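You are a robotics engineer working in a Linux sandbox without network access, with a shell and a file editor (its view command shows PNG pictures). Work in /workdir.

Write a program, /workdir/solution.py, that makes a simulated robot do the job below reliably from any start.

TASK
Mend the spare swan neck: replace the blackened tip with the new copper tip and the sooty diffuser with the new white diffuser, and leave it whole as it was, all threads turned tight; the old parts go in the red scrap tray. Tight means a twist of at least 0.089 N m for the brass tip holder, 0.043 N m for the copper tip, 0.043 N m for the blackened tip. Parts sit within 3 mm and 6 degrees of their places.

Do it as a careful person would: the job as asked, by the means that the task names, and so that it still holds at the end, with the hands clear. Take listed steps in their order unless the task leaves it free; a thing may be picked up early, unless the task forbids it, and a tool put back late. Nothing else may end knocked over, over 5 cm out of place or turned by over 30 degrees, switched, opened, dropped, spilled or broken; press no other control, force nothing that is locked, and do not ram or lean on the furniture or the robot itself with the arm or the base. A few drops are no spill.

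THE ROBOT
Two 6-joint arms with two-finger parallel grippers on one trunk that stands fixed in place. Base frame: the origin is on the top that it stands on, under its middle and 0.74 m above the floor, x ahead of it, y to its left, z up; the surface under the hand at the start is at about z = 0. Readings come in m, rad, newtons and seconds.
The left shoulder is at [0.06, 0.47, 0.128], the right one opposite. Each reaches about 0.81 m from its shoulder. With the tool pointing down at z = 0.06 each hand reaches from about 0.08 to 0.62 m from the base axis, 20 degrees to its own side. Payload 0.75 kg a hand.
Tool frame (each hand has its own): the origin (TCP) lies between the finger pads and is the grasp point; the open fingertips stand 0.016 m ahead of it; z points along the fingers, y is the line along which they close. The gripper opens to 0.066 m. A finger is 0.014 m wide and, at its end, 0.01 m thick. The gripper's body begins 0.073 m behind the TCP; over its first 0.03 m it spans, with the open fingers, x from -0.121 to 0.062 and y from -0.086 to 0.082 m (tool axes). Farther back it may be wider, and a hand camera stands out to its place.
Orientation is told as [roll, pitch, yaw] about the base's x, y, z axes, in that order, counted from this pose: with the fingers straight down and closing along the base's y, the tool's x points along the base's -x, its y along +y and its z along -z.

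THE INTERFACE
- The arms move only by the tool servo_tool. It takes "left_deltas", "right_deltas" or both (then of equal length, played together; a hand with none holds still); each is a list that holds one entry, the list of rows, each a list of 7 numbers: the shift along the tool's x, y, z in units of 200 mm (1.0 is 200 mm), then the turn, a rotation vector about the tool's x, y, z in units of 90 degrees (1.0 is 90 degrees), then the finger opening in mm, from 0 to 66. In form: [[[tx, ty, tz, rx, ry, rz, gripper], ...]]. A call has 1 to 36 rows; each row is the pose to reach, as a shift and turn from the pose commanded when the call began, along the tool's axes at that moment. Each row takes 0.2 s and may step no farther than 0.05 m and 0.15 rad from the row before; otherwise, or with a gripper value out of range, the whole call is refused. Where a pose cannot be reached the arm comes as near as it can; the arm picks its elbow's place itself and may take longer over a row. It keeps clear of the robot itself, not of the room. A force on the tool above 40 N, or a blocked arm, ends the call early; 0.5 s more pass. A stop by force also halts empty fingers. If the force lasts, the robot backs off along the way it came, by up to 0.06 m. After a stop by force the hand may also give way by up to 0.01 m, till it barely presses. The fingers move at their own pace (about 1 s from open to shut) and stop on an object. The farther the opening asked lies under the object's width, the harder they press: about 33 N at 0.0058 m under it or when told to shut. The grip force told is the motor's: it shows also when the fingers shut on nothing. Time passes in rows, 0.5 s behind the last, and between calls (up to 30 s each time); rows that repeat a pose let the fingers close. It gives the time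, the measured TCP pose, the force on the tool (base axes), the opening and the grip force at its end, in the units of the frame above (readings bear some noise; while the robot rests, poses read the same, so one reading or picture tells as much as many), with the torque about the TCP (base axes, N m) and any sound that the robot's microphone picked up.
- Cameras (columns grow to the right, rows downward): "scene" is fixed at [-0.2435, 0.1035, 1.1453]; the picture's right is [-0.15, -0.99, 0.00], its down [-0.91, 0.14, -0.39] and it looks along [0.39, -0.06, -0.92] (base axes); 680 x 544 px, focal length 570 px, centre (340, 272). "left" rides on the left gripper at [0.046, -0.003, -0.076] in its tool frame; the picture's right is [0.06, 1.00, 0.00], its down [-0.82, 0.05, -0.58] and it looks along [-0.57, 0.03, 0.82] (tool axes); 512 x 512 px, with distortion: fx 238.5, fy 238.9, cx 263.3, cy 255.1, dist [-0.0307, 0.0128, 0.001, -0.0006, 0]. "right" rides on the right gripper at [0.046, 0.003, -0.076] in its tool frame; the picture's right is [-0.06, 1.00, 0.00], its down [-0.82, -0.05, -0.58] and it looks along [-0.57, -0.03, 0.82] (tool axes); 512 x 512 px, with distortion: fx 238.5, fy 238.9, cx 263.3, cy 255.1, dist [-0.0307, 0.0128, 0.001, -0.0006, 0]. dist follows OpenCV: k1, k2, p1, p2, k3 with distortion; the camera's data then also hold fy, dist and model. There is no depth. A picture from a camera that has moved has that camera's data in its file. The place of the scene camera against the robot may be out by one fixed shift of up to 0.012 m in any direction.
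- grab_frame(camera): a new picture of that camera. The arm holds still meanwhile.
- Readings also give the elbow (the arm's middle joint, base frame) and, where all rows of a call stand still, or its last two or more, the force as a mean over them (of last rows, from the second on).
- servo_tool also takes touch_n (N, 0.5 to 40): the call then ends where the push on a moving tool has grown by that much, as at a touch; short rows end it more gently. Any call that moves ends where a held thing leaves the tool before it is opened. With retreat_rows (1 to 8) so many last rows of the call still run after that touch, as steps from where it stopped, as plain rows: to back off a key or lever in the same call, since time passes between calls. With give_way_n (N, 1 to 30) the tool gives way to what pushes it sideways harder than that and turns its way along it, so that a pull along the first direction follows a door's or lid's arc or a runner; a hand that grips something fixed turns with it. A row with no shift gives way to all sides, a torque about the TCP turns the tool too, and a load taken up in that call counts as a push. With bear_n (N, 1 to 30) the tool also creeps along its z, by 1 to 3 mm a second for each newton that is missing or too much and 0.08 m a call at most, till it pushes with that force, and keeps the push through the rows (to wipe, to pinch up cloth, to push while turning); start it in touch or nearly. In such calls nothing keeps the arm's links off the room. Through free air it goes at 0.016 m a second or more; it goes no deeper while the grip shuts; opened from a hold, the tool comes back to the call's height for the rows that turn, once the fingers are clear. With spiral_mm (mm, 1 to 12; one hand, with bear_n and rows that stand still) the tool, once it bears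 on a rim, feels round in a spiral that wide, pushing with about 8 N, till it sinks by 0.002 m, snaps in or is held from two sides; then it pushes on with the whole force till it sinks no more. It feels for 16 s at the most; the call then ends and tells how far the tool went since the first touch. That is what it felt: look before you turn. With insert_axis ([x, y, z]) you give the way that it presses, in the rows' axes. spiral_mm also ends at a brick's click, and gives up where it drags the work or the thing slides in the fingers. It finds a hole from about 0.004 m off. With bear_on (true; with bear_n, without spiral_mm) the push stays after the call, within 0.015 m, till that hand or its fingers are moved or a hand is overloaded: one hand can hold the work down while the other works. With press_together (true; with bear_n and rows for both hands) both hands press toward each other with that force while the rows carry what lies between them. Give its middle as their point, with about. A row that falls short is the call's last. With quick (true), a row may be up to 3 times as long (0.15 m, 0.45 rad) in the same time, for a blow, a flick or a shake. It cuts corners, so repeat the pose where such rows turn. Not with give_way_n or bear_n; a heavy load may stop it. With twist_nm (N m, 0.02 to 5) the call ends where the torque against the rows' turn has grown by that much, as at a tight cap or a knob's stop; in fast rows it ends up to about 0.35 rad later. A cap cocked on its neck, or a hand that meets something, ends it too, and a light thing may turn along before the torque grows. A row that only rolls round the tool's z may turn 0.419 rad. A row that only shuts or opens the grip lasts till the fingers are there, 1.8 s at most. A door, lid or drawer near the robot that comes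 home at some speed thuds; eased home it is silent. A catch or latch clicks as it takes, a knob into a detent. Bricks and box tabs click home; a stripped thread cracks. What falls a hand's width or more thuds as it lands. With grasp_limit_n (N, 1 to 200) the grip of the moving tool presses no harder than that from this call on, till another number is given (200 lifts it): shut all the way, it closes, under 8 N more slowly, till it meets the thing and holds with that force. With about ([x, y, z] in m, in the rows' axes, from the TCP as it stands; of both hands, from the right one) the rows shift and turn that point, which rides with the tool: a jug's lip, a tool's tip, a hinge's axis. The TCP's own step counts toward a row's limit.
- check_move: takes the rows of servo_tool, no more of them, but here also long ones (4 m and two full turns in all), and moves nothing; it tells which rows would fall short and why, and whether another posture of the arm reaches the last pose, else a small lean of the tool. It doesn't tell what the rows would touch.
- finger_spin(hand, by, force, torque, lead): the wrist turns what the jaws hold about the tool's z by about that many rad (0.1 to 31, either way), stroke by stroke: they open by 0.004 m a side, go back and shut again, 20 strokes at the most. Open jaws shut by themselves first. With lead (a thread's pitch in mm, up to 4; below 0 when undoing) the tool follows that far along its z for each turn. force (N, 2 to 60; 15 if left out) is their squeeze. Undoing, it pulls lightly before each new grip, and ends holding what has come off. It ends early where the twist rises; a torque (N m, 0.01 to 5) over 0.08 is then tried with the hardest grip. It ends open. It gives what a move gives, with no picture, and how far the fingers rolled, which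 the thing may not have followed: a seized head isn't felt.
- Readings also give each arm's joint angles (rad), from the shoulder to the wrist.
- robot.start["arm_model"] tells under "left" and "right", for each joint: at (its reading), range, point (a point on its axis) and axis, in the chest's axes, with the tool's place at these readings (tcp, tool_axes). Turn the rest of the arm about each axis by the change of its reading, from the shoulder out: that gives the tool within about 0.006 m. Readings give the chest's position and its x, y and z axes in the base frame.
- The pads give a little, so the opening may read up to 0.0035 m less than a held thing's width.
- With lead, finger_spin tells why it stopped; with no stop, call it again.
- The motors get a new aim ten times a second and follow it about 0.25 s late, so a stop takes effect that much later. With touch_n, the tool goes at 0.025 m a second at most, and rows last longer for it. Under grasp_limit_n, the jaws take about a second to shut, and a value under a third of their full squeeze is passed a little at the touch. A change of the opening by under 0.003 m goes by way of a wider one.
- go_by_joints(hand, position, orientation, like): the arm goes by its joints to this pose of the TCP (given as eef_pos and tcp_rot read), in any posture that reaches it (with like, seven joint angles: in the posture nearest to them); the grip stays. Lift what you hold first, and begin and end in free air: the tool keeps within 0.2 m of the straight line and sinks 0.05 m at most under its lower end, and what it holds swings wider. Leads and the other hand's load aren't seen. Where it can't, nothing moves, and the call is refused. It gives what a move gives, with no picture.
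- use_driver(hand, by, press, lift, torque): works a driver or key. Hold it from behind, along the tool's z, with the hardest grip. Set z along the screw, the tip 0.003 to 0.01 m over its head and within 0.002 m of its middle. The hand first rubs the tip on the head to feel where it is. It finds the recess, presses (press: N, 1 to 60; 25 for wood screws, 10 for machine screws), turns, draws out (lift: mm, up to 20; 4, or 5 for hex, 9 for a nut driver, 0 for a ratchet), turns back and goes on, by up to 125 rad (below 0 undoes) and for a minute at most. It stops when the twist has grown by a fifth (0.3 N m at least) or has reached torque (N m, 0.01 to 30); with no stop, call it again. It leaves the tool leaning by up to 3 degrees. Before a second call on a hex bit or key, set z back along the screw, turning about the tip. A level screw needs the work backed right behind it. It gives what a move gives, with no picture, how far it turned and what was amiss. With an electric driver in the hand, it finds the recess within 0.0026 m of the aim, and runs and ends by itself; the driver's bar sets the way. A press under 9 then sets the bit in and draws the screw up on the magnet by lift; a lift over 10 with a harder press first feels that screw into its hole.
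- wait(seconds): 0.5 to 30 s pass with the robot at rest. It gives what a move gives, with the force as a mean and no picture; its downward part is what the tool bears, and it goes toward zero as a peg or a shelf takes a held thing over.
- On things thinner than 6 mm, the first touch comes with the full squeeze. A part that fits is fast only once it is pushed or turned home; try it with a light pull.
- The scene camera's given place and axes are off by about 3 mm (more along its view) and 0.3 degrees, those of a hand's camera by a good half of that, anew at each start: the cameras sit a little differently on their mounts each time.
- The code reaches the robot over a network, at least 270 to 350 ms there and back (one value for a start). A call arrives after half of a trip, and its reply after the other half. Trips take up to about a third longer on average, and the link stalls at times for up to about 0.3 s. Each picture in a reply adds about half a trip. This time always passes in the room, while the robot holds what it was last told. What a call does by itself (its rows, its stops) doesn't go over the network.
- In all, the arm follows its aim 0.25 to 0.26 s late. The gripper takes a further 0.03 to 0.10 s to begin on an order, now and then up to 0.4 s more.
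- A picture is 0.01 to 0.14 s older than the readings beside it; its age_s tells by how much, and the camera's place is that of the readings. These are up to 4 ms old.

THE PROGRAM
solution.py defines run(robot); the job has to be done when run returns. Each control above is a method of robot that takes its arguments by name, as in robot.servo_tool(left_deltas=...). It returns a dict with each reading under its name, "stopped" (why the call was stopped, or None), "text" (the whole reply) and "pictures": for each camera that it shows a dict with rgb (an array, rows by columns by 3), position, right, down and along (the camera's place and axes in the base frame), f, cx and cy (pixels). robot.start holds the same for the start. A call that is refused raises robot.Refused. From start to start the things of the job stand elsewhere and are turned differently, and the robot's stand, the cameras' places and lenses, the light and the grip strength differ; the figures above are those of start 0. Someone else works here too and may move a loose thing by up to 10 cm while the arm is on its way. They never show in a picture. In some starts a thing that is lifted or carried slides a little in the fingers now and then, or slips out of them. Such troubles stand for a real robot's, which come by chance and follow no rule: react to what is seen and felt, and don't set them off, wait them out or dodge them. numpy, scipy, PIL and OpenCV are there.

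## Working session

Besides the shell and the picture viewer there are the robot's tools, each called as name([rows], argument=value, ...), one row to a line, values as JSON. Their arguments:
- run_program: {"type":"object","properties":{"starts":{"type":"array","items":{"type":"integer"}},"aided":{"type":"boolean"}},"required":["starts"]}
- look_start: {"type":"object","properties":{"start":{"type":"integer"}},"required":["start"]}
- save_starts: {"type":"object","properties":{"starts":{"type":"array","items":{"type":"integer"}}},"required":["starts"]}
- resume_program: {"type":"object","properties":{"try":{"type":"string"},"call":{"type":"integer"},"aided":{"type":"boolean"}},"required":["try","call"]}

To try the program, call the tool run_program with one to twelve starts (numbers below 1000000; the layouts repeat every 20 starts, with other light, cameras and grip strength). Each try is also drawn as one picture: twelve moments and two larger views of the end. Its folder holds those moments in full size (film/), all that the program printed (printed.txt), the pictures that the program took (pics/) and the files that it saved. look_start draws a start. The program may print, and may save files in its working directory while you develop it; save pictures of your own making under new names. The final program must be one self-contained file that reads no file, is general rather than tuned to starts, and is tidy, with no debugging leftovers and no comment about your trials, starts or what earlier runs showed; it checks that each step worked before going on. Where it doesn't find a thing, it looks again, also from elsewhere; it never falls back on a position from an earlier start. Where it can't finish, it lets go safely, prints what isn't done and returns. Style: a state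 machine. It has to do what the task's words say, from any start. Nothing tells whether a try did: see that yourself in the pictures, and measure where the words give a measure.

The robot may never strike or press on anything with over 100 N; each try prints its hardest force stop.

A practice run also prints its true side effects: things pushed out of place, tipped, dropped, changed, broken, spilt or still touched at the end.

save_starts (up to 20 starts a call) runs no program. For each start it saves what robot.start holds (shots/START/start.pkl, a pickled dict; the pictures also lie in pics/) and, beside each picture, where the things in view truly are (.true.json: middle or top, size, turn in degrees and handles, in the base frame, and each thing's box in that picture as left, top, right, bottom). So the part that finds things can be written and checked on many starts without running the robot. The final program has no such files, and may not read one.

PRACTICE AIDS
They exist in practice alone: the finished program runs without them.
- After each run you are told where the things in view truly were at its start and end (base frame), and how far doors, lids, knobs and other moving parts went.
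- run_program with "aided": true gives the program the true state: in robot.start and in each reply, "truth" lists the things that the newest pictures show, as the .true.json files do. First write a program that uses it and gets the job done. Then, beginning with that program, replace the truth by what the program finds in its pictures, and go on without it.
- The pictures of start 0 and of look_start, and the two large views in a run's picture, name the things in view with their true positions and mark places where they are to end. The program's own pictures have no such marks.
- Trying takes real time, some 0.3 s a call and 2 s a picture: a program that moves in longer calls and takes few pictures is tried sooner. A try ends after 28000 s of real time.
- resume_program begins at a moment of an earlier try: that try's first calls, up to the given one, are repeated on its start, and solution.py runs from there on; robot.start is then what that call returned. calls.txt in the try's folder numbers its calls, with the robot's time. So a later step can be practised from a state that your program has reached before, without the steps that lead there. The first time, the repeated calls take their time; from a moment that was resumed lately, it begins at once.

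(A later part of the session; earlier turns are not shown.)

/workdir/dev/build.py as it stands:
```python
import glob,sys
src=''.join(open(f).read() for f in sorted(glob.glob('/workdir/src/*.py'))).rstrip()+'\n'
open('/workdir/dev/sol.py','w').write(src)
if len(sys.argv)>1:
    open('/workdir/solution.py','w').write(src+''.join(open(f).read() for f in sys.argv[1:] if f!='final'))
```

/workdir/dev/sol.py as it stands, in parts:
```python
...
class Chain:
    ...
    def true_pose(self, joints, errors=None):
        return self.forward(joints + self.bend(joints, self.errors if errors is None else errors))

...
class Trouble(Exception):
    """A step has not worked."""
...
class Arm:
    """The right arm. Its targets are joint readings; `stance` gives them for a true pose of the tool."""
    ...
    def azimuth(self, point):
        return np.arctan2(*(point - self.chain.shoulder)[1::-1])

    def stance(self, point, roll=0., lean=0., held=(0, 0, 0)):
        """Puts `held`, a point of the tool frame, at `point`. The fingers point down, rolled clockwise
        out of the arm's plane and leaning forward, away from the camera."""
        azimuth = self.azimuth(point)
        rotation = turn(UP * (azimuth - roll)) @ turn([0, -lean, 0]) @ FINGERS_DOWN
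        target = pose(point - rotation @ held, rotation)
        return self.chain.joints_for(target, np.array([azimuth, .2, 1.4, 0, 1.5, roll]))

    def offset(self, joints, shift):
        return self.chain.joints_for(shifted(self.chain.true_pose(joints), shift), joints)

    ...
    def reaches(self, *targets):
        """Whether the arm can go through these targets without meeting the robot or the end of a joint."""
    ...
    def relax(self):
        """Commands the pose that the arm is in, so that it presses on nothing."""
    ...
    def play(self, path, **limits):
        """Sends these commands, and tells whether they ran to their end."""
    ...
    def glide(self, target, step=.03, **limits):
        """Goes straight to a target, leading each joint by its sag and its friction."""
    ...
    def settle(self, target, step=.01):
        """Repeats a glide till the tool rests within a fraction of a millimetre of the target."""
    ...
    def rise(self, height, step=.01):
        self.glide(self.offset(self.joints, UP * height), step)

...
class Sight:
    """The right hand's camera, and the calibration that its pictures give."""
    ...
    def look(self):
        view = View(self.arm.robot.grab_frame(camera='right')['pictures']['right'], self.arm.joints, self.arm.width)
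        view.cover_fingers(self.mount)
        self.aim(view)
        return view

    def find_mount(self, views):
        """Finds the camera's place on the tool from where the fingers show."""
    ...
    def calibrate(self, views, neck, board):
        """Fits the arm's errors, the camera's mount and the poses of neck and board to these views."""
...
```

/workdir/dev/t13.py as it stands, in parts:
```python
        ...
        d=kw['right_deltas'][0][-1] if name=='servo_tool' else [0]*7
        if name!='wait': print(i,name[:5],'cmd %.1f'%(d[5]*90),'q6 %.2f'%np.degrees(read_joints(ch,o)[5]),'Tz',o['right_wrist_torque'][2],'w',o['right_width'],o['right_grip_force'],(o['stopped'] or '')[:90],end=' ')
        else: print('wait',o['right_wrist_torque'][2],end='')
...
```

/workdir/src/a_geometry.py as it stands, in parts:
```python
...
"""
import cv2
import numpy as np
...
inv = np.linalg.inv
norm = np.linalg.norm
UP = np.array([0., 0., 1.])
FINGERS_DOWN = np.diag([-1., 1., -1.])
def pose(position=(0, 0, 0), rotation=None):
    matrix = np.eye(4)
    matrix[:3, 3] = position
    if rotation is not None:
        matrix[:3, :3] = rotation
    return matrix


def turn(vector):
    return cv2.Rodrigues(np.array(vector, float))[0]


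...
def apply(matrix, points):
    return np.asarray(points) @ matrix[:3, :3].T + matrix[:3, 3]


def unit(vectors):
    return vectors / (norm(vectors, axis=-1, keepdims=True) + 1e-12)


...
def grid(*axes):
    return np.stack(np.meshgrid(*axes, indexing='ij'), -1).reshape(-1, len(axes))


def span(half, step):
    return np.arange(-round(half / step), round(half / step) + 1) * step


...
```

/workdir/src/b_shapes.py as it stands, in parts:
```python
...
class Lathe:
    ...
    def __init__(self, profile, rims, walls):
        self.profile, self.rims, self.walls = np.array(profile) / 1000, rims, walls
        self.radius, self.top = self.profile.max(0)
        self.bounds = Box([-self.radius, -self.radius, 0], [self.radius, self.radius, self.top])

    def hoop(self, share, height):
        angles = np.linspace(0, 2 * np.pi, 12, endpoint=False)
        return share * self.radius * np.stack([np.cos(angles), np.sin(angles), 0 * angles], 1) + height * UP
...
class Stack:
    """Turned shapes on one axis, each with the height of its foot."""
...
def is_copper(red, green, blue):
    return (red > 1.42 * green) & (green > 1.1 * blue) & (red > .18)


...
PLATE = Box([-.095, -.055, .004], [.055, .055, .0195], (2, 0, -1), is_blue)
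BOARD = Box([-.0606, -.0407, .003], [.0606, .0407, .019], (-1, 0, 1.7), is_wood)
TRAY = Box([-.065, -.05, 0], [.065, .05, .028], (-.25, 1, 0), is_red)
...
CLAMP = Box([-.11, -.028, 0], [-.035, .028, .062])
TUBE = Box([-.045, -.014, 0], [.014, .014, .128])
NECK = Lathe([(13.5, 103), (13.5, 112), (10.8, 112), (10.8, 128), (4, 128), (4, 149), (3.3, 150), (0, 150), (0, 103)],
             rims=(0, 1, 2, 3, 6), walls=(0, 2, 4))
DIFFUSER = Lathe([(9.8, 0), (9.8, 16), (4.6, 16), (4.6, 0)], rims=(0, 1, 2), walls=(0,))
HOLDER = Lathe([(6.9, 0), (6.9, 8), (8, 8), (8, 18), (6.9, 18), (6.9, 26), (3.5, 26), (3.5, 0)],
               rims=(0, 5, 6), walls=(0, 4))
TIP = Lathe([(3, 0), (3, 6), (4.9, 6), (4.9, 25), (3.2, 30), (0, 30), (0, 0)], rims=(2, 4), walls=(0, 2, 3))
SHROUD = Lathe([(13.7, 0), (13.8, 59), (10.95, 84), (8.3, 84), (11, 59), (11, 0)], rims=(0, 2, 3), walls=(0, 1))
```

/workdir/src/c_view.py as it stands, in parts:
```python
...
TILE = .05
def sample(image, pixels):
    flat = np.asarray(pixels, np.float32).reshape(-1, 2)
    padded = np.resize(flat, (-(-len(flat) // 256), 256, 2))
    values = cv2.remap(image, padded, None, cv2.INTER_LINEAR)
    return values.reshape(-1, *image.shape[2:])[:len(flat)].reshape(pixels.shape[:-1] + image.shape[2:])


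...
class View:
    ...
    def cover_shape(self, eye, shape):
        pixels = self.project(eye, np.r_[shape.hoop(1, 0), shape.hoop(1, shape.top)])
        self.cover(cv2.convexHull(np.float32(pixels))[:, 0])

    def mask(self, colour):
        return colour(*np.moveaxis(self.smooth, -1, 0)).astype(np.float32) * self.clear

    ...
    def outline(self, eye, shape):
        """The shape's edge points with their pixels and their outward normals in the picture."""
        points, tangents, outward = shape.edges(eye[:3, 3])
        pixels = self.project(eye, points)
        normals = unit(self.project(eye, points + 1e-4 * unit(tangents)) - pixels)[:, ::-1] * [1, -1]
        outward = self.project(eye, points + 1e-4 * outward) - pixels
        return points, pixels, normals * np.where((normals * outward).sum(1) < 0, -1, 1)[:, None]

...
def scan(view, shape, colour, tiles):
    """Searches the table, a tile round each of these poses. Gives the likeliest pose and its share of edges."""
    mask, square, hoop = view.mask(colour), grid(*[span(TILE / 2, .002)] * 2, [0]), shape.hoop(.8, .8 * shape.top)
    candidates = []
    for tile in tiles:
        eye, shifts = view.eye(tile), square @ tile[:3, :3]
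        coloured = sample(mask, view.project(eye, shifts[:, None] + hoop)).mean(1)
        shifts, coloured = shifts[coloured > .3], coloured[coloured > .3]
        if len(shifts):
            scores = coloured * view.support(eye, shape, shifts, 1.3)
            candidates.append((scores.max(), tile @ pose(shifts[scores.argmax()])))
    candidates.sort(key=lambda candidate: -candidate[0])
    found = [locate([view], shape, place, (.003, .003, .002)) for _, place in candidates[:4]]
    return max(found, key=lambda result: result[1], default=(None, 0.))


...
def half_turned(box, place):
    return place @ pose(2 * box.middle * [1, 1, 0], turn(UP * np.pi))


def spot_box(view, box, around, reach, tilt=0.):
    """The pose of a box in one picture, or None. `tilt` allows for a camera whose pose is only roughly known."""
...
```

View /workdir/v/m.png

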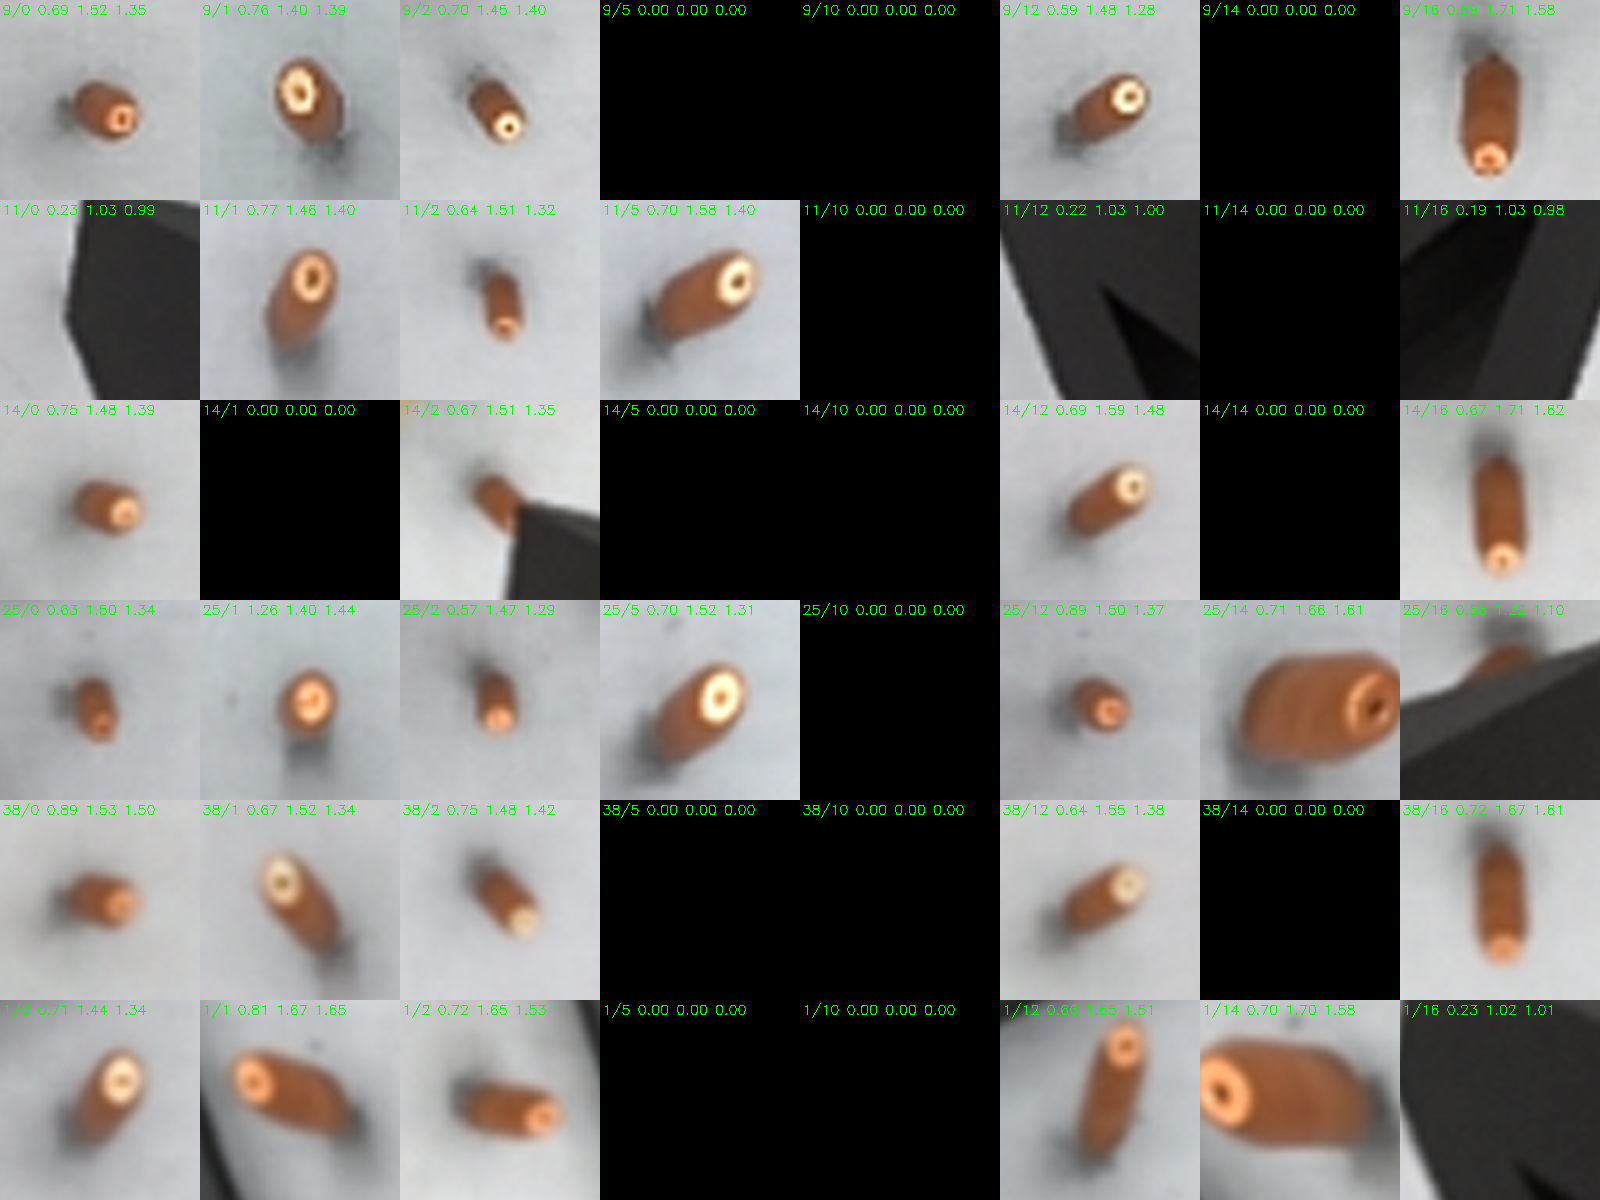

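```bash
cd /workdir; python3 - <<'E'
p='src/b_shapes.py';s=open(p).read()
s=s.replace("(red > 1.42 * green) & (green > 1.1 * blue) & (red > .18)","(red > 1.28 * green) & (green > 1.1 * blue) & (red > .18)")
s=s.replace('''self.top])

    def hoop''','''self.top])
        self.body = np.r_[self.hoop(.6, .4 * self.top), self.hoop(.75, .75 * self.top)]

    def hoop''')
open(p,'w').write(s)
p='src/c_view.py';s=open(p).read()
s=s.replace("mask, square, hoop = view.mask(colour), grid(*[span(TILE / 2, .002)] * 2, [0]), shape.hoop(.8, .8 * shape.top)\n    candidates = []","mask, square, candidates = view.mask(colour), grid(*[span(TILE / 2, .002)] * 2, [0]), []").replace("shifts[:, None] + hoop","shifts[:, None] + shape.body")
open(p,'w').write(s)
E
cat > src/g_bench.py <<'E'
# ------------------------------------------------------------------------------------------- bench

ON_NECK, LOOSE, HELD, SCRAPPED = 'on the neck', 'loose', 'in the hand', 'in the tray'
FULL_TURN = 2 * np.pi


class Part:
    """`seat` is the height of its foot on the neck and `entry` the height at which the foot first meets
    its mate. `grip` is the height of the TCP over the foot, `width` what the fingers read on it, and
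    `twist` the torque that it is turned to."""

    def __init__(self, name, shape, colour, site, seat, entry, grip, width, pitch=0., twist=0.):
        self.name, self.shape, self.colour, self.site = name, shape, colour, site
        self.seat, self.entry, self.grip, self.width = seat, entry, grip, width
        self.pitch, self.twist = pitch, twist
        self.place = None  # the pose of its foot: in the base frame, or in the tool frame while it is held


def hand_points(opening):
    """Points on the gripper's surface in the tool frame, and the room that each should have."""
    back, across, out, side = grid(np.arange(0, .09, .005), [-1, 0, 1], [0, 1], [-1, 1]).T
    fingers = np.c_[across * (.007 + .22 * back), side * (opening / 2 + out * (.01 + .45 * back)), .016 - back]
    body = grid(np.linspace(-.121, .075, 15), np.linspace(-.086, .086, 13), [-.073, -.11, -.15])
    return np.r_[fingers, body], np.r_[.0015 + .08 * back, np.full(len(body), .01)]


class Bench:
    """What is known of the things on the table."""

    def __init__(self):
        tip = dict(seat=.164, entry=.168, grip=.025, width=.0085, pitch=.001, twist=.085)
        diffuser = dict(seat=.128, entry=.15, grip=.019, width=.0182)
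        self.old_diffuser = Part('sooty diffuser', DIFFUSER, is_dark, ON_NECK, **diffuser)
        self.new_diffuser = Part('white diffuser', DIFFUSER, is_pale, LOOSE, **diffuser)
        self.holder = Part('tip holder', HOLDER, is_brass, ON_NECK, .144, .149, .023, .0136, .00125, .165)
        self.old_tip = Part('blackened tip', TIP, is_dark, ON_NECK, **tip)
        self.new_tip = Part('copper tip', TIP, is_copper, LOOSE, **tip)
        self.shroud = Part('shroud', SHROUD, is_steel, ON_NECK, .112, .144, .053, .0266)
        self.parts = self.old_diffuser, self.new_diffuser, self.holder, self.old_tip, self.new_tip, self.shroud
        self.neck = self.board = self.tray = None

    def seat(self, part):
        """A part's pose on the neck. The holder's flats face along its y."""
        return self.neck @ pose(UP * part.seat, turn(UP * np.pi / 2))

    def stack(self, without=None):
        parts = [part for part in self.parts if part.site == ON_NECK and part is not without]
        if self.shroud in parts:
            parts = [self.shroud]
        return Stack((NECK, 0), *[(part.shape, part.seat) for part in parts])

    def summit(self):
        return self.neck[2, 3] + max(shape.top + height for shape, height in self.stack().layers)

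    def distance(self, points, without=None):
        """How far each point is from the nearest thing on the table."""
        boxes = [(PLATE, self.neck), (CLAMP, self.neck), (TUBE, self.neck), (NECK.bounds, self.neck),
                 (BOARD, self.board), (TRAY, self.tray)]
        for part in self.parts:
            if part is not without and part.site in (ON_NECK, LOOSE):
                boxes.append((part.shape.bounds, self.seat(part) if part.site == ON_NECK else part.place))
        return np.min([box.distance(apply(inv(place), points)) for box, place in boxes if place is not None], 0)

    def room(self, tool, opening, without=None):
        """How much room the hand has to spare in this pose."""
        points, needed = hand_points(opening)
        points = apply(tool, points)
        return (np.minimum(self.distance(points, without), points[:, 2] - self.board[2, 3]) - needed).min()


E
cat > src/h_job.py <<'E'
# --------------------------------------------------------------------------------------------- job

TRANSIT = .215  # fingertips and loads travel at this height, over everything that stands on the table
OPEN = .066
LOOKOUTS = [(.16, -.19, 1.3), (.23, -.15, 1.2), (.16, -.27, -1.3), (.25, -.36, .6), (.27, -.5, 0), (.2, -.08, -1.3)]
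PARKING = grid([.24, .27, .3], [-.42, -.45, -.48, -.51, -.54, -.57], [0])
TABLE = grid(np.arange(0, .36, TILE), np.arange(-.65, .06, TILE), [0])


class Job:
    """The state machine. Each state is a method that does one step, checks it and returns the next state."""

    def __init__(self, robot):
        self.robot, self.arm, self.bench = robot, Arm(robot), Bench()
        self.sight, bench = Sight(self.arm), self.bench
        self.plan = [(bench.shroud, self.park, 'take the shroud off'),
                     (bench.holder, self.secure, 'tighten the holder, so that it stays when the tip is undone'),
                     (bench.old_tip, self.scrap, 'scrap the blackened tip'),
                     (bench.holder, self.park, 'take the holder off'),
                     (bench.old_diffuser, self.scrap, 'scrap the sooty diffuser'),
                     (bench.new_diffuser, self.mount, 'fit the white diffuser'),
                     (bench.holder, self.mount, 'screw the holder on'),
                     (bench.new_tip, self.mount, 'screw the copper tip in'),
                     (bench.shroud, self.mount, 'push the shroud on')]
        self.setbacks = 0
        self.surveyed = False

    @property
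    def part(self):
        return self.plan[0][0]

    @property
    def goal(self):
        return self.plan[0][1]

    def run(self):
        state = self.survey
        while state:
            try:
                state = state()
            except (Trouble, self.robot.Refused, np.linalg.LinAlgError) as trouble:
                print(f'{state.__name__}: {trouble}')
                if isinstance(trouble, Slipped):
                    self.lose_part()
                self.setbacks += 1
                state = self.recover if self.setbacks < 5 else self.give_up if self.setbacks < 7 else None
        if self.plan:
            print('Not done:', '; '.join(words for _, _, words in self.plan))

    # ---- moves

    def transit_height(self):
        held = self.plan and self.part.site == HELD
        return TRANSIT + max(.016, self.part.place[2, 3] if held else 0)

    def above(self, point, height):
        """A point over this one that is not too near the arm's own foot."""
        shoulder = self.arm.chain.shoulder
        outward = (point - shoulder) * [1, 1, 0]
        return shoulder * [1, 1, 0] + unit(outward) * max(norm(outward), .19) + UP * height

    def route(self, target):
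        """The way to a target: up to the transit height, across and down."""
        arm, height = self.arm, self.transit_height()
        start, end = arm.tool[:3, 3], arm.chain.true_pose(target)[:3, 3]
        if norm((end - start)[:2]) < .02 and abs(target[5] - arm.joints[5]) < .3:
            return [target]
        way = [arm.stance(self.above(start, height), arm.joints[5])] if start[2] < height - .005 else []
        if end[2] < height - .005:
            way.append(arm.stance(self.above(end, height), target[5]))
        return way + [target]

    def travel(self, target):
        for joints in self.route(target):
            self.arm.glide(joints)

    def look_from(self, point, roll=0., lean=0.):
        self.travel(self.arm.stance(point, roll, lean))
        return self.sight.look()

    def lower(self, target, spare=.003):
        """Sinks to a little beyond the target or till it touches. Gives how far above the target it stands."""
        arm, level = self.arm, self.arm.chain.true_pose(target)[2, 3]
        for _ in range(3):
            before = arm.tool[2, 3]
            arm.glide(arm.offset(target, -UP * spare), .001, touch_n=5)
            left = arm.tool[2, 3] - level
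            if left < .002 or before - arm.tool[2, 3] < .001:
                break
        arm.relax()
        return left

    def carrying(self, point, roll):
        """The stance that has the held part upright with its foot at a point."""
        held = self.part.place
        return self.arm.stance(point, roll, np.arctan2(-held[0, 2], -held[2, 2]), held[:3, 3])

    def let_go(self, site):
        part, arm = self.part, self.arm
        if part.site == HELD:
            part.place = arm.tool @ part.place
        part.site = site
        arm.fingers(part.width + (.011 if site == SCRAPPED else .022))

    def lose_part(self):
        self.arm.least_width = 0.
        if self.part.site == HELD:
            self.part.site, self.part.place = LOOSE, pose((self.arm.tool @ self.part.place)[:3, 3] * [1, 1, 0])

    # ---- looks

    def seek(self, box, rough, views):
        """Finds a box in these views, or else from the lookouts."""
        lookouts = (self.look_from(np.array([x, y, .27]), roll) for x, y, roll in LOOKOUTS)
        for view in itertools.chain(views, lookouts):
            if view not in views:
                views.append(view)
            place = spot_box(view, box, rough, .22, tilt=0 if self.surveyed else .1)
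            if place is not None:
                return place
        raise Trouble('the neck, the board or the tray is not to be seen')

    def track_neck(self, view, without=None):
        """Measures where the neck has got to: its plate roughly, and what stands on its axis finely."""
        bench = self.bench
        plate = spot_box(view, PLATE, bench.neck[:3, 3], .12)
        starts = [bench.neck]
        if plate is not None:
            starts = sorted([plate, half_turned(PLATE, plate)], key=lambda way: -way[:3, 0] @ bench.neck[:3, 0]) + starts
        for start in starts:
            place, share = locate([view], bench.stack(without), start, (.006, .006, 0))
            if share > .4:
                bench.neck = place
                return True
        return False

    def find_neck(self, without=None):
        """Looks at the neck from just over its top, and from elsewhere if it is not there."""
        for roll in (0., 1.2, -1.2):
            point = self.bench.neck[:3, 3] * [1, 1, 0] + UP * self.transit_height()
            view = self.look_from(point, roll)
            if not self.track_neck(view, without):
                self.bench.neck = self.seek(PLATE, self.bench.neck[:3, 3], [])
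            elif norm((self.bench.neck[:3, 3] - point)[:2]) < .015:
                return view
        raise Trouble('the neck is not to be seen')

    def scan_for(self, part, view):
        """Searches one picture for a loose part, on the table and on the board."""
        bench = self.bench
        board = spot_box(view, BOARD, bench.board[:3, 3], .12)
        bench.board = bench.board if board is None else board
        tiles = [pose(point + UP * bench.board[2, 3]) for point in TABLE]
        tiles += [bench.board @ pose([x, y, .02]) for x, y in grid([-.04, 0, .04], [-.02, .02])]
        place, share = scan(view, part.shape, part.colour, tiles)
        return place if share > .55 else None

    def find_loose(self, part, views=()):
        """Finds a loose part: from over its last place, or else from the lookouts."""
        last = (self.bench.board if part.place is None else part.place)[:3, 3]
        spots = [(*self.above(last, 0)[:2], roll) for roll in (1., -1.)] + LOOKOUTS
        fresh = (self.look_from(np.array([x, y, .24]), roll) for x, y, roll in spots)
        for view in itertools.chain(views, fresh):
            place = self.scan_for(part, view)
            if place is not None:
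                if part.place is not None:
                    place = pose(place[:3, 3], part.place[:3, :3])
                part.place = place
                return
        raise Trouble(f'the {part.name} is not to be seen')

    def measure_held(self, view):
        """Measures how the part sits between the fingers, and leaves it out of the view from then on."""
        part = self.part
        place, share = locate([view], part.shape, view.tool @ part.place, (.002, 0, .012))
        if share < .4:
            raise Trouble(f'the {part.name} does not show between the fingers')
        part.place = inv(view.tool) @ place
        view.cover_shape(view.eye(place), part.shape)

    # ---- states

    def survey(self):
        """Calibrates the arm and finds everything that the job needs."""
        arm, sight, bench = self.arm, self.sight, self.bench
        arm.fingers(.012)
        narrow = self.look_from(np.array([*LOOKOUTS[0][:2], .27]), LOOKOUTS[0][2])
        arm.fingers(OPEN)
        sight.find_mount([narrow, sight.look()])
        views = [sight.look()]
        neck = self.seek(PLATE, np.array([.2, -.1, 0]), views)
        board = self.seek(BOARD, np.array([.15, -.25, 0]), views)
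        for place, height, roll, lean, back in ((neck, .26, 2.3, 0, 0), (neck, .26, 1.2, .3, .07), (neck, .26, 0, 0, 0),
                                                (neck, .26, -2.3, 0, 0), (neck, .26, -1.2, .3, .07),
                                                (neck, .25, 0, .4, .12), (board, .25, 0, -.3, -.07)):
            heading = turn(UP * (arm.azimuth(place[:3, 3]) - roll))[:, 0]
            views.append(self.look_from(self.above(place[:3, 3] - back * heading, height), roll, lean))
        low = .16 if norm((neck - board)[:2, 3]) > .14 else .25
        for roll in (1.5, -1.5):
            arm.glide(arm.stance(self.above(board[:3, 3], low), roll))
            views.append(sight.look())
        bench.neck, bench.board = sight.calibrate(views, neck, board)
        self.surveyed = True
        trays = [spot_box(view, TRAY, np.array([.15, .15, 0]), .2) for view in views]
        trays = [place for place in trays if place is not None] or [self.seek(TRAY, np.array([.15, .15, 0]), [])]
        bench.tray = min(trays, key=lambda place: sum(norm((place - other)[:2, 3]) for other in trays))
        for part in (bench.new_diffuser, bench.new_tip):
            self.find_loose(part, views[::-1])
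        return self.find

    def find(self):
        """Finds the part whose turn it is."""
        arm, part = self.arm, self.part
        arm.fingers(.05)
        if part.site == ON_NECK:
            self.find_neck()
            return self.grip_mounted
        self.find_loose(part)
        views = []
        for roll in (1., -1.):
            stances = (arm.stance(self.above(part.place[:3, 3], height), roll) for height in (.14, .19, .24))
            arm.glide(next((joints for joints in stances if self.bench.room(arm.chain.true_pose(joints), OPEN) > .01),
                           arm.stance(self.above(part.place[:3, 3], .24), roll)))
            views.append(self.sight.look())
        start = pose(part.place[:3, 3] * [1, 1, 0] + UP * (self.bench.board[2, 3] + .011), part.place[:3, :3])
        place, share = locate(views, part.shape, start, (.012, .012, .015), tilt=.03)
        if share < .5:
            raise Trouble(f'the {part.name} is not where it seemed to be')
        part.place = place
        return self.grip_loose

    def rolls(self, point, near):
        """Rolls of the hand for gripping the part, the nearest first; the holder is taken by its flats."""
        part, rolls = self.part, span(2.7, .15)
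        if part is self.bench.holder:
            place = self.bench.seat(part) if part.site == ON_NECK else part.place
            flat = (self.arm.azimuth(point) - np.arctan2(place[1, 0], place[0, 0])) % (np.pi / 3)
            rolls = flat + np.arange(-3, 3) * np.pi / 3
        return sorted((roll for roll in rolls if abs(roll) < 2.85), key=lambda roll: abs(roll - near))

    def close(self):
        part, arm = self.part, self.arm
        arm.fingers(0)
        if abs(arm.width - part.width) > .0025:
            raise Trouble(f'the fingers have not closed on the {part.name}')
        arm.least_width = part.width - .004

    def grip_mounted(self):
        arm, part = self.arm, self.part
        point = self.bench.neck[:3, 3] + UP * (part.seat + part.grip)
        roll = self.rolls(point, 0 if self.goal == self.secure or not part.pitch else 2.1 + .3 * (part.shape is TIP))[0]
        arm.fingers(part.width + .022)
        arm.glide(arm.stance(point * [1, 1, 0] + UP * (self.bench.summit() + .022), roll))
        if not self.track_neck(self.sight.look()):
            raise Trouble('the neck has moved')
        arm.settle(arm.stance(self.bench.neck[:3, 3] + UP * (part.seat + part.grip), roll))
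        self.close()
        return self.secure if self.goal == self.secure else self.unscrew if part.pitch else self.lift

    def grip_loose(self):
        arm, part, bench = self.arm, self.part, self.bench
        opening = part.width + .016
        options = []
        for order, roll in enumerate(self.rolls(part.place[:3, 3], 0)):
            for lean, aside, raised in grid([0, -.2, -.35], [0, .004, -.004], [0, .013]):
                if not raised or part.shape is TIP:
                    cost = abs(roll) - 25 * lean + 1500 * abs(aside) + 1000 * raised
                    options.append((cost, roll, lean, (aside, 0, 0), part.grip + raised))
        for _, roll, lean, held, height in sorted(options):
            grip = arm.stance(apply(part.place, UP * height), roll, lean, held)
            tool = arm.chain.true_pose(grip)
            hover = arm.offset(grip, UP * (part.shape.top - height + .026))
            if bench.room(tool, opening, part) > 0 and arm.reaches(*self.route(hover), grip):
                break
        else:
            raise Trouble(f'the hand cannot get at the {part.name}')
        arm.fingers(opening)
        self.travel(hover)
        place, share = locate([self.sight.look()], part.shape, part.place, (.004, .004, 0))
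        if share < .45:
            raise Trouble(f'the {part.name} has moved')
        part.place = place
        arm.settle(arm.stance(apply(place, UP * height), roll, lean, held))
        self.close()
        return self.lift

    def regrip(self, angle):
        self.arm.fingers(self.part.width + .02)
        self.arm.roll(angle, rate=.4)
        self.close()

    def comes_away(self):
        """Pulls lightly at the part, and tells whether it follows."""
        arm = self.arm
        command, start = arm.command, arm.tool[2, 3]
        arm.glide(arm.offset(arm.joints, UP * .003), .001)
        if arm.tool[2, 3] - start > .002:
            return True
        arm.play([command] * 2)
        return False

    def tighten(self):
        """Turns the gripped part in small steps till it bears its twist. False where the wrist runs out first."""
        arm, part, twists = self.arm, self.part, [0.]
        while arm.joints[5] < 2.8:
            step = .06 if twists[-1] > .04 else .14
            arm.roll(step, -part.pitch * step / FULL_TURN, rate=step / 2)
            twists.append(arm.reply['right_wrist_torque'][2])
            if sum(twists[-2:]) / 2 > part.twist or sum(twists[-8:]) / 8 > .7 * part.twist:
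                return True
        return False

    def secure(self):
        if not self.tighten():
            raise Trouble('the holder does not get tight')
        self.let_go(ON_NECK)
        return self.next_step

    def unscrew(self):
        arm, part = self.arm, self.part
        stroke = FULL_TURN * (3 / 4 if part.shape is TIP else 2 / 3)
        for count in range(1, 10):
            arm.roll(-stroke, part.pitch * stroke / FULL_TURN)
            if count * stroke > 3.6 * FULL_TURN and self.comes_away():
                return self.lift
            self.regrip(stroke)
        raise Trouble(f'the {part.name} does not come loose')

    def lift(self):
        arm, part, bench = self.arm, self.part, self.bench
        tool = arm.tool
        if part.site == ON_NECK:
            held = pose([0, 0, part.grip], FINGERS_DOWN)
        else:
            held = inv(tool) @ part.place
            held = pose(held[:3, 3] * [1, 0, 1], turn([0, np.arctan2(-held[0, 2], -held[2, 2]), 0]) @ FINGERS_DOWN)
        mounted, part.site, part.place = part.site == ON_NECK, HELD, held
        arm.rise(.014, .002)
        arm.rise(max(bench.summit() + .012 - (arm.tool @ held)[2, 3], .005) if mounted else .012)
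        self.measure_held(self.sight.look())
        askew = abs(part.place[0, 2]) > .04 or abs(part.place[0, 3]) > .002 or part.place[2, 3] > part.grip + .007
        return self.park if askew and self.goal == self.mount else self.goal

    def park(self):
        """Stands the held part on a free spot of the table."""
        arm, part, bench = self.arm, self.part, self.bench
        spots = PARKING + UP * bench.board[2, 3]
        spot = spots[np.argmax(np.minimum(bench.distance(spots), .1) - .1 * norm(spots - spots[6], axis=1))]
        self.travel(self.carrying(spot + UP * .02, 0))
        self.measure_held(self.sight.look())
        arm.settle(self.carrying(spot + UP * .004, 0))
        self.lower(self.carrying(spot, 0))
        self.let_go(LOOSE)
        arm.rise(part.shape.top - part.grip + .03)
        place, share = locate([self.sight.look()], part.shape, part.place, (.004, .004, 0))
        if share < .45:
            raise Trouble(f'the {part.name} does not stand where it was put')
        part.place = place
        return self.next_step if self.goal == self.park else self.find

    def scrap(self):
        """Lays the held part in the tray."""
        arm, part, bench = self.arm, self.part, self.bench
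        lookout = np.array([max(bench.tray[0, 3] + .03, .2), bench.tray[1, 3] - .17, .25])
        view = self.look_from(lookout, arm.azimuth(lookout) - np.arctan2(*(bench.tray[:3, 3] - lookout)[1::-1]), .5)
        bench.tray = self.seek(TRAY, bench.tray[:3, 3], [view])
        along = bench.tray[:3, 0] * np.sign(bench.tray[1, 0])
        spot = bench.tray[:3, 3] + along * (.012 if part.shape is TIP else -.018) + UP * (.006 + part.shape.radius / 2)
        for lean, roll in grid([.5, .35, .65], [0, -.3, -.6]):
            down = arm.stance(spot, roll, lean, part.place[:3, 3])
            over = arm.offset(down, UP * .12)
            if arm.reaches(over, down):
                break
        else:
            raise Trouble('the tray is out of reach')
        back = arm.joints
        arm.glide(over)
        arm.glide(arm.offset(down, UP * .015), .02)
        self.lower(down, .012)
        self.let_go(SCRAPPED)
        arm.glide(over)
        arm.glide(back)
        self.sight.look()
        return self.next_step

    def mount(self):
        """Sets the held part on the neck."""
        arm, part, bench = self.arm, self.part, self.bench
        roll = -2.7 if part.pitch else 0.

        def at(height):
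            return self.carrying(bench.neck[:3, 3] + UP * height, roll)

        self.travel(at(TRANSIT))
        for height in (bench.summit() + .012, part.entry + .004, None):
            view = self.sight.look()
            self.measure_held(view)
            if not self.track_neck(view):
                raise Trouble('the neck has moved')
            arm.settle(at(height or part.entry + .003))
        depth = part.entry if part.pitch else part.seat + .01 * (part is bench.shroud)
        if self.lower(at(depth)) > .003:
            arm.rise(.015)
            raise Trouble(f'the {part.name} does not go on')
        if part.pitch:
            return self.screw
        if part is bench.shroud:
            arm.glide(at(part.seat - .004), .001)
            arm.relax()
        self.let_go(ON_NECK)
        return self.check

    def screw(self):
        arm, part = self.arm, self.part
        turned = 2.7 - arm.joints[5]
        arm.roll(turned, -.002, twist_nm=.12)
        if self.comes_away():
            raise Trouble(f'the thread of the {part.name} has not caught')
        part.site = ON_NECK
        while turned < 6.5 * FULL_TURN:
            self.regrip(-np.pi / 3 * np.floor((arm.joints[5] + 2.8) / (np.pi / 3)))
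            start = arm.joints[5]
            quick = min(2.7 - start, 3.3 * FULL_TURN - turned)
            ran = quick <= 0 or arm.roll(quick, -part.pitch * quick / FULL_TURN, twist_nm=.12)
            if (not ran or start + quick < 2.69) and self.tighten():
                self.let_go(ON_NECK)
                return self.check
            turned += arm.joints[5] - start
        raise Trouble(f'the {part.name} does not get tight')

    def check(self):
        """Measures whether the part sits at its height."""
        arm, part, bench = self.arm, self.part, self.bench
        arm.rise(bench.summit() + .025 - arm.tool[2, 3])
        views = [self.sight.look()]
        point = bench.neck[:3, 3] * [1, 1, 0] + UP * (bench.summit() + .025)
        arm.glide(arm.stance(point, arm.joints[5] - 2.4 * np.sign(arm.joints[5])))
        views.append(self.sight.look())
        self.track_neck(views[-1])
        place, share = locate(views, part.shape, bench.seat(part), (.002, .002, .006))
        if share < .4 or abs(place[2, 3] - bench.seat(part)[2, 3]) > .002:
            raise Trouble(f'the {part.name} is not home')
        return self.next_step

    def next_step(self):
        print('Done:', self.plan.pop(0)[2])
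        self.setbacks = 0
        return self.find if self.plan else self.withdraw

    def recover(self):
        return self.give_up

    def give_up(self):
        self.setbacks = 6
        return self.withdraw

    def withdraw(self):
        self.arm.fingers(.05)
        self.travel(self.arm.stance(np.array([.3, -.4, .28])))


def run(robot):
    Job(robot).run()
E
sed -i 's/^import cv2$/import itertools\n\nimport cv2/' src/a_geometry.py
cat > dev/log.py <<'E'


# ---- dev wrapper
import pickle as _pk, traceback as _tb, time as _time
np.set_printoptions(precision=1, suppress=True, linewidth=200)
_LOG, _IMS, _J = [], [], []
class _Rec:
    def __init__(s, r): s.r = r; s.start = r.start; s.Refused = r.Refused; _LOG.append(('start', {}, r.start))
    def __getattr__(s, n):
        def f(**kw):
            o = getattr(s.r, n)(**kw); _LOG.append((n, kw, o))
            for l in o['text'].split('\n'):
                if 'heard' in l or 'sound' in l: print('      [%d] %s' % (len(_LOG) - 1, l[:120]))
            return o
        return f
def _crop(v, sh, P, text, size=320):
    eye = v.eye(P); px = v.outline(eye, sh)[1]
    c = (px.min(0) + px.max(0)) / 2; half = max(14, (px.max(0) - px.min(0)).max() * .65); k = size / (2 * half)
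    M = np.array([[k, 0, -(c[0] - half) * k], [0, k, -(c[1] - half) * k]])
    im = cv2.warpAffine(np.clip(v.rgb[..., ::-1] * 200, 0, 255).astype(np.uint8), M, (size, size), flags=cv2.INTER_CUBIC)
    for q, s in zip(px, sample(v.clear, px)): cv2.circle(im, tuple((M @ np.r_[q, 1] * 16).astype(int)), 10, (0, 255, 0) if s > .9 else (0, 0, 255), -1, cv2.LINE_AA, 4)
    cv2.putText(im, text, (3, 16), 0, .5, (0, 255, 255), 1); _IMS.append(im)
_locate, _FITS = locate, []
def locate(views, shape, place, reach, tilt=0.):
    import sys
    P, share = _locate(views, shape, place, reach, tilt); who = sys._getframe(1).f_code.co_name
    if who != 'scan':
        d = (inv(place) @ P)
        print('    %s [%d] at %s moved %s tilt %s share %.2f' % (who, len(_LOG) - 1, P[:3, 3] * 1000, d[:3, 3] * 1000, np.degrees(P[:2, 2]), share))
        _FITS.append((who, [v.n for v in views], [v.camera for v in views], [n for n in ('TIP', 'HOLDER', 'DIFFUSER', 'SHROUD') if globals()[n] is shape] or [([n for n in ('NECK', 'TIP', 'HOLDER', 'DIFFUSER', 'SHROUD') if globals()[n] is s][0], h) for s, h in shape.layers], P, share, _J[0].sight.mount))
        try: _crop(views[-1], shape, P, '%d %s %.2f' % (len(_LOG) - 1, who, share))
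        except Exception as e: print('crop', e)
    return P, share
def _wrap(cls, name, after):
    f = getattr(cls, name)
    def g(s, *a, **k):
        n = len(_LOG); r = f(s, *a, **k); after(s, r, n); return r
    g.__name__ = name; setattr(cls, name, g)
def _truth():
    T = {}
    for n, kw, o in _LOG:
        for t in o.get('truth', []): T[t['name']] = t
    return ' '.join('%s%s/%d/%d' % (k[:5], np.round(np.array(t['centre']) * 1000).astype(int), t['yaw'], t['tilt']) for k, t in T.items() if 'centre' in t and 'tilt' in t and k[:4] not in ('neck', 'spar'))
def _state(s, r, n): print('  [%d] t=%.0f -> %s  tool %s w %.4f %s' % (len(_LOG) - 1, s.arm.reply['clock'], getattr(r, '__name__', r), s.arm.tool[:3, 3] * 1000, s.arm.width, _truth() if getattr(r, '__name__', '') in ('next_step', 'lift') else ''))
for _n in 'survey find grip_mounted grip_loose secure unscrew lift park scrap mount screw check recover stand_up'.split():
    if hasattr(Job, _n): _wrap(Job, _n, _state)
_wrap(Job, 'tighten', lambda s, r, n: print('    tighten', r, ' '.join('%.0f' % (o['right_wrist_torque'][2] * 100) for _, _, o in _LOG[n:])))
_wrap(Job, 'lower', lambda s, r, n: print('    lower left %.1f calls %d' % (r * 1000, len(_LOG) - n), [bool(o['stopped']) for _, _, o in _LOG[n:]]))
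_wrap(Job, 'comes_away', lambda s, r, n: print('    pull', r, [round(o['right_eef_pos'][2] * 1000, 1) for _, _, o in _LOG[n - 1:] if 'right_eef_pos' in o]))
_wrap(Arm, 'settle', lambda s, r, n: len(_LOG) - n > 5 and print('    settle', len(_LOG) - n))
_wrap(Sight, 'look', lambda s, r, n: setattr(r, 'n', len(_LOG) - 1))
_wrap(Sight, 'calibrate', lambda s, r, n: print('    errors', np.degrees(s.arm.chain.errors), r[0][:3, 3] * 1000, r[1][:3, 3] * 1000))
def run(robot):
    job = Job(_Rec(robot)); _J.append(job)
    try: job.run()
    except Exception: print(_tb.format_exc())
    print('cpu %.0f calls %d pics %d' % (_time.process_time(), len(_LOG), sum(n == 'grab_frame' for n, _, _ in _LOG)))
    _pk.dump(_LOG, open('log.pkl', 'wb')); _pk.dump(_FITS, open('fits.pkl', 'wb'))
    for k in range(0, len(_IMS), 24):
        ims = _IMS[k:k + 24]; ims += [ims[0] * 0] * (-len(ims) % 6)
        cv2.imwrite('fits%d.png' % (k // 24), np.vstack([np.hstack(ims[i:i + 6]) for i in range(0, len(ims), 6)]))
E
python3 dev/build.py dev/log.py; python3 -c "import solution"
```

```text
(no output)
```

run_program(starts=[2], aided=true)

```text
start 2: the program ran to its end; ended at 78 s after 29 calls; force stops 0; side effects: none; picture: runs/031_start2/film.png
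truly, at the start (base frame, m): swan neck holder middle [0.197, -0.062, 0.075], turned -143.0 degrees; white diffuser middle [0.168, -0.227, 0.028], turned -92.0 degrees; copper tip middle [0.087, -0.198, 0.015], turned -148.0 degrees; nickel gas shroud middle [0.176, -0.078, 0.154], turned -143.0 degrees; blackened tip middle [0.176, -0.078, 0.179], turned -143.0 degrees; red scrap tray top [0.137, 0.149, 0.004], turned -69.0 degrees; spares board middle [0.167, -0.255, 0.013], turned -92.0 degrees; neck leaflet middle [0.449, -0.071, 0.133], turned -101.0 degrees
truly, at the end (base frame, m): swan neck holder middle [0.197, -0.062, 0.075], turned -143.0 degrees; white diffuser middle [0.168, -0.227, 0.028], turned -92.0 degrees; copper tip middle [0.087, -0.198, 0.015], turned -148.0 degrees; nickel gas shroud middle [0.176, -0.078, 0.154], turned -143.0 degrees; blackened tip middle [0.176, -0.078, 0.179], turned -143.0 degrees; red scrap tray top [0.137, 0.149, 0.004], turned -69.0 degrees; spares board middle [0.167, -0.255, 0.013], turned -92.0 degrees; neck leaflet middle [0.449, -0.071, 0.133], turned -101.0 degrees; red scrap tray middle [0.137, 0.149, 0.014], turned -69.0 degrees
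    errors [ 0.   0.6 -0.7 -0.1  0.7 -0.2 -1.4  1. ] [173.6 -76.1  -2.9] [ 166.5 -253.3   -3. ]
  [25] t=59 -> find  tool [ 165.8 -251.5  161. ] w 0.0659 
Traceback (most recent call last):
  File "solution.py", line 1318, in run
    try: job.run()
         ~~~~~~~^^
  File "solution.py", line 840, in run
    state = state()
  File "solution.py", line 1300, in g
    n = len(_LOG); r = f(s, *a, **k); after(s, r, n); return r
                       ~^^^^^^^^^^^^
  File "solution.py", line 1016, in find
    self.find_neck()
    ~~~~~~~~~~~~~~^^
  File "solution.py", line 942, in find_neck
    if not self.track_neck(view, without):
           ~~~~~~~~~~~~~~~^^^^^^^^^^^^^^^
  File "solution.py", line 931, in track_neck
    place, share = locate([view], bench.stack(without), start, (.006, .006, 0))
                   ~~~~~~^^^^^^^^^^^^^^^^^^^^^^^^^^^^^^^^^^^^^^^^^^^^^^^^^^^^^^
  File "solution.py", line 1289, in locate
    P, share = _locate(views, shape, place, reach, tilt); who = sys._getframe(1).f_code.co_name
               ~~~~~~~^^^^^^^^^^^^^^^^^^^^^^^^^^^^^^^^^^
  File "solution.py", line 385, in locate
    nearest = min(norm(view.eye(place)[:3, 3] - shape.top * UP) for view in views)
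  File "solution.py", line 385, in <genexpr>
    nearest = min(norm(view.eye(place)[:3, 3] - shape.top * UP) for view in views)
                                                ^^^^^^^^^
AttributeError: 'Stack' object has no attribute 'top'

cpu 12 calls 30 pics 13
```

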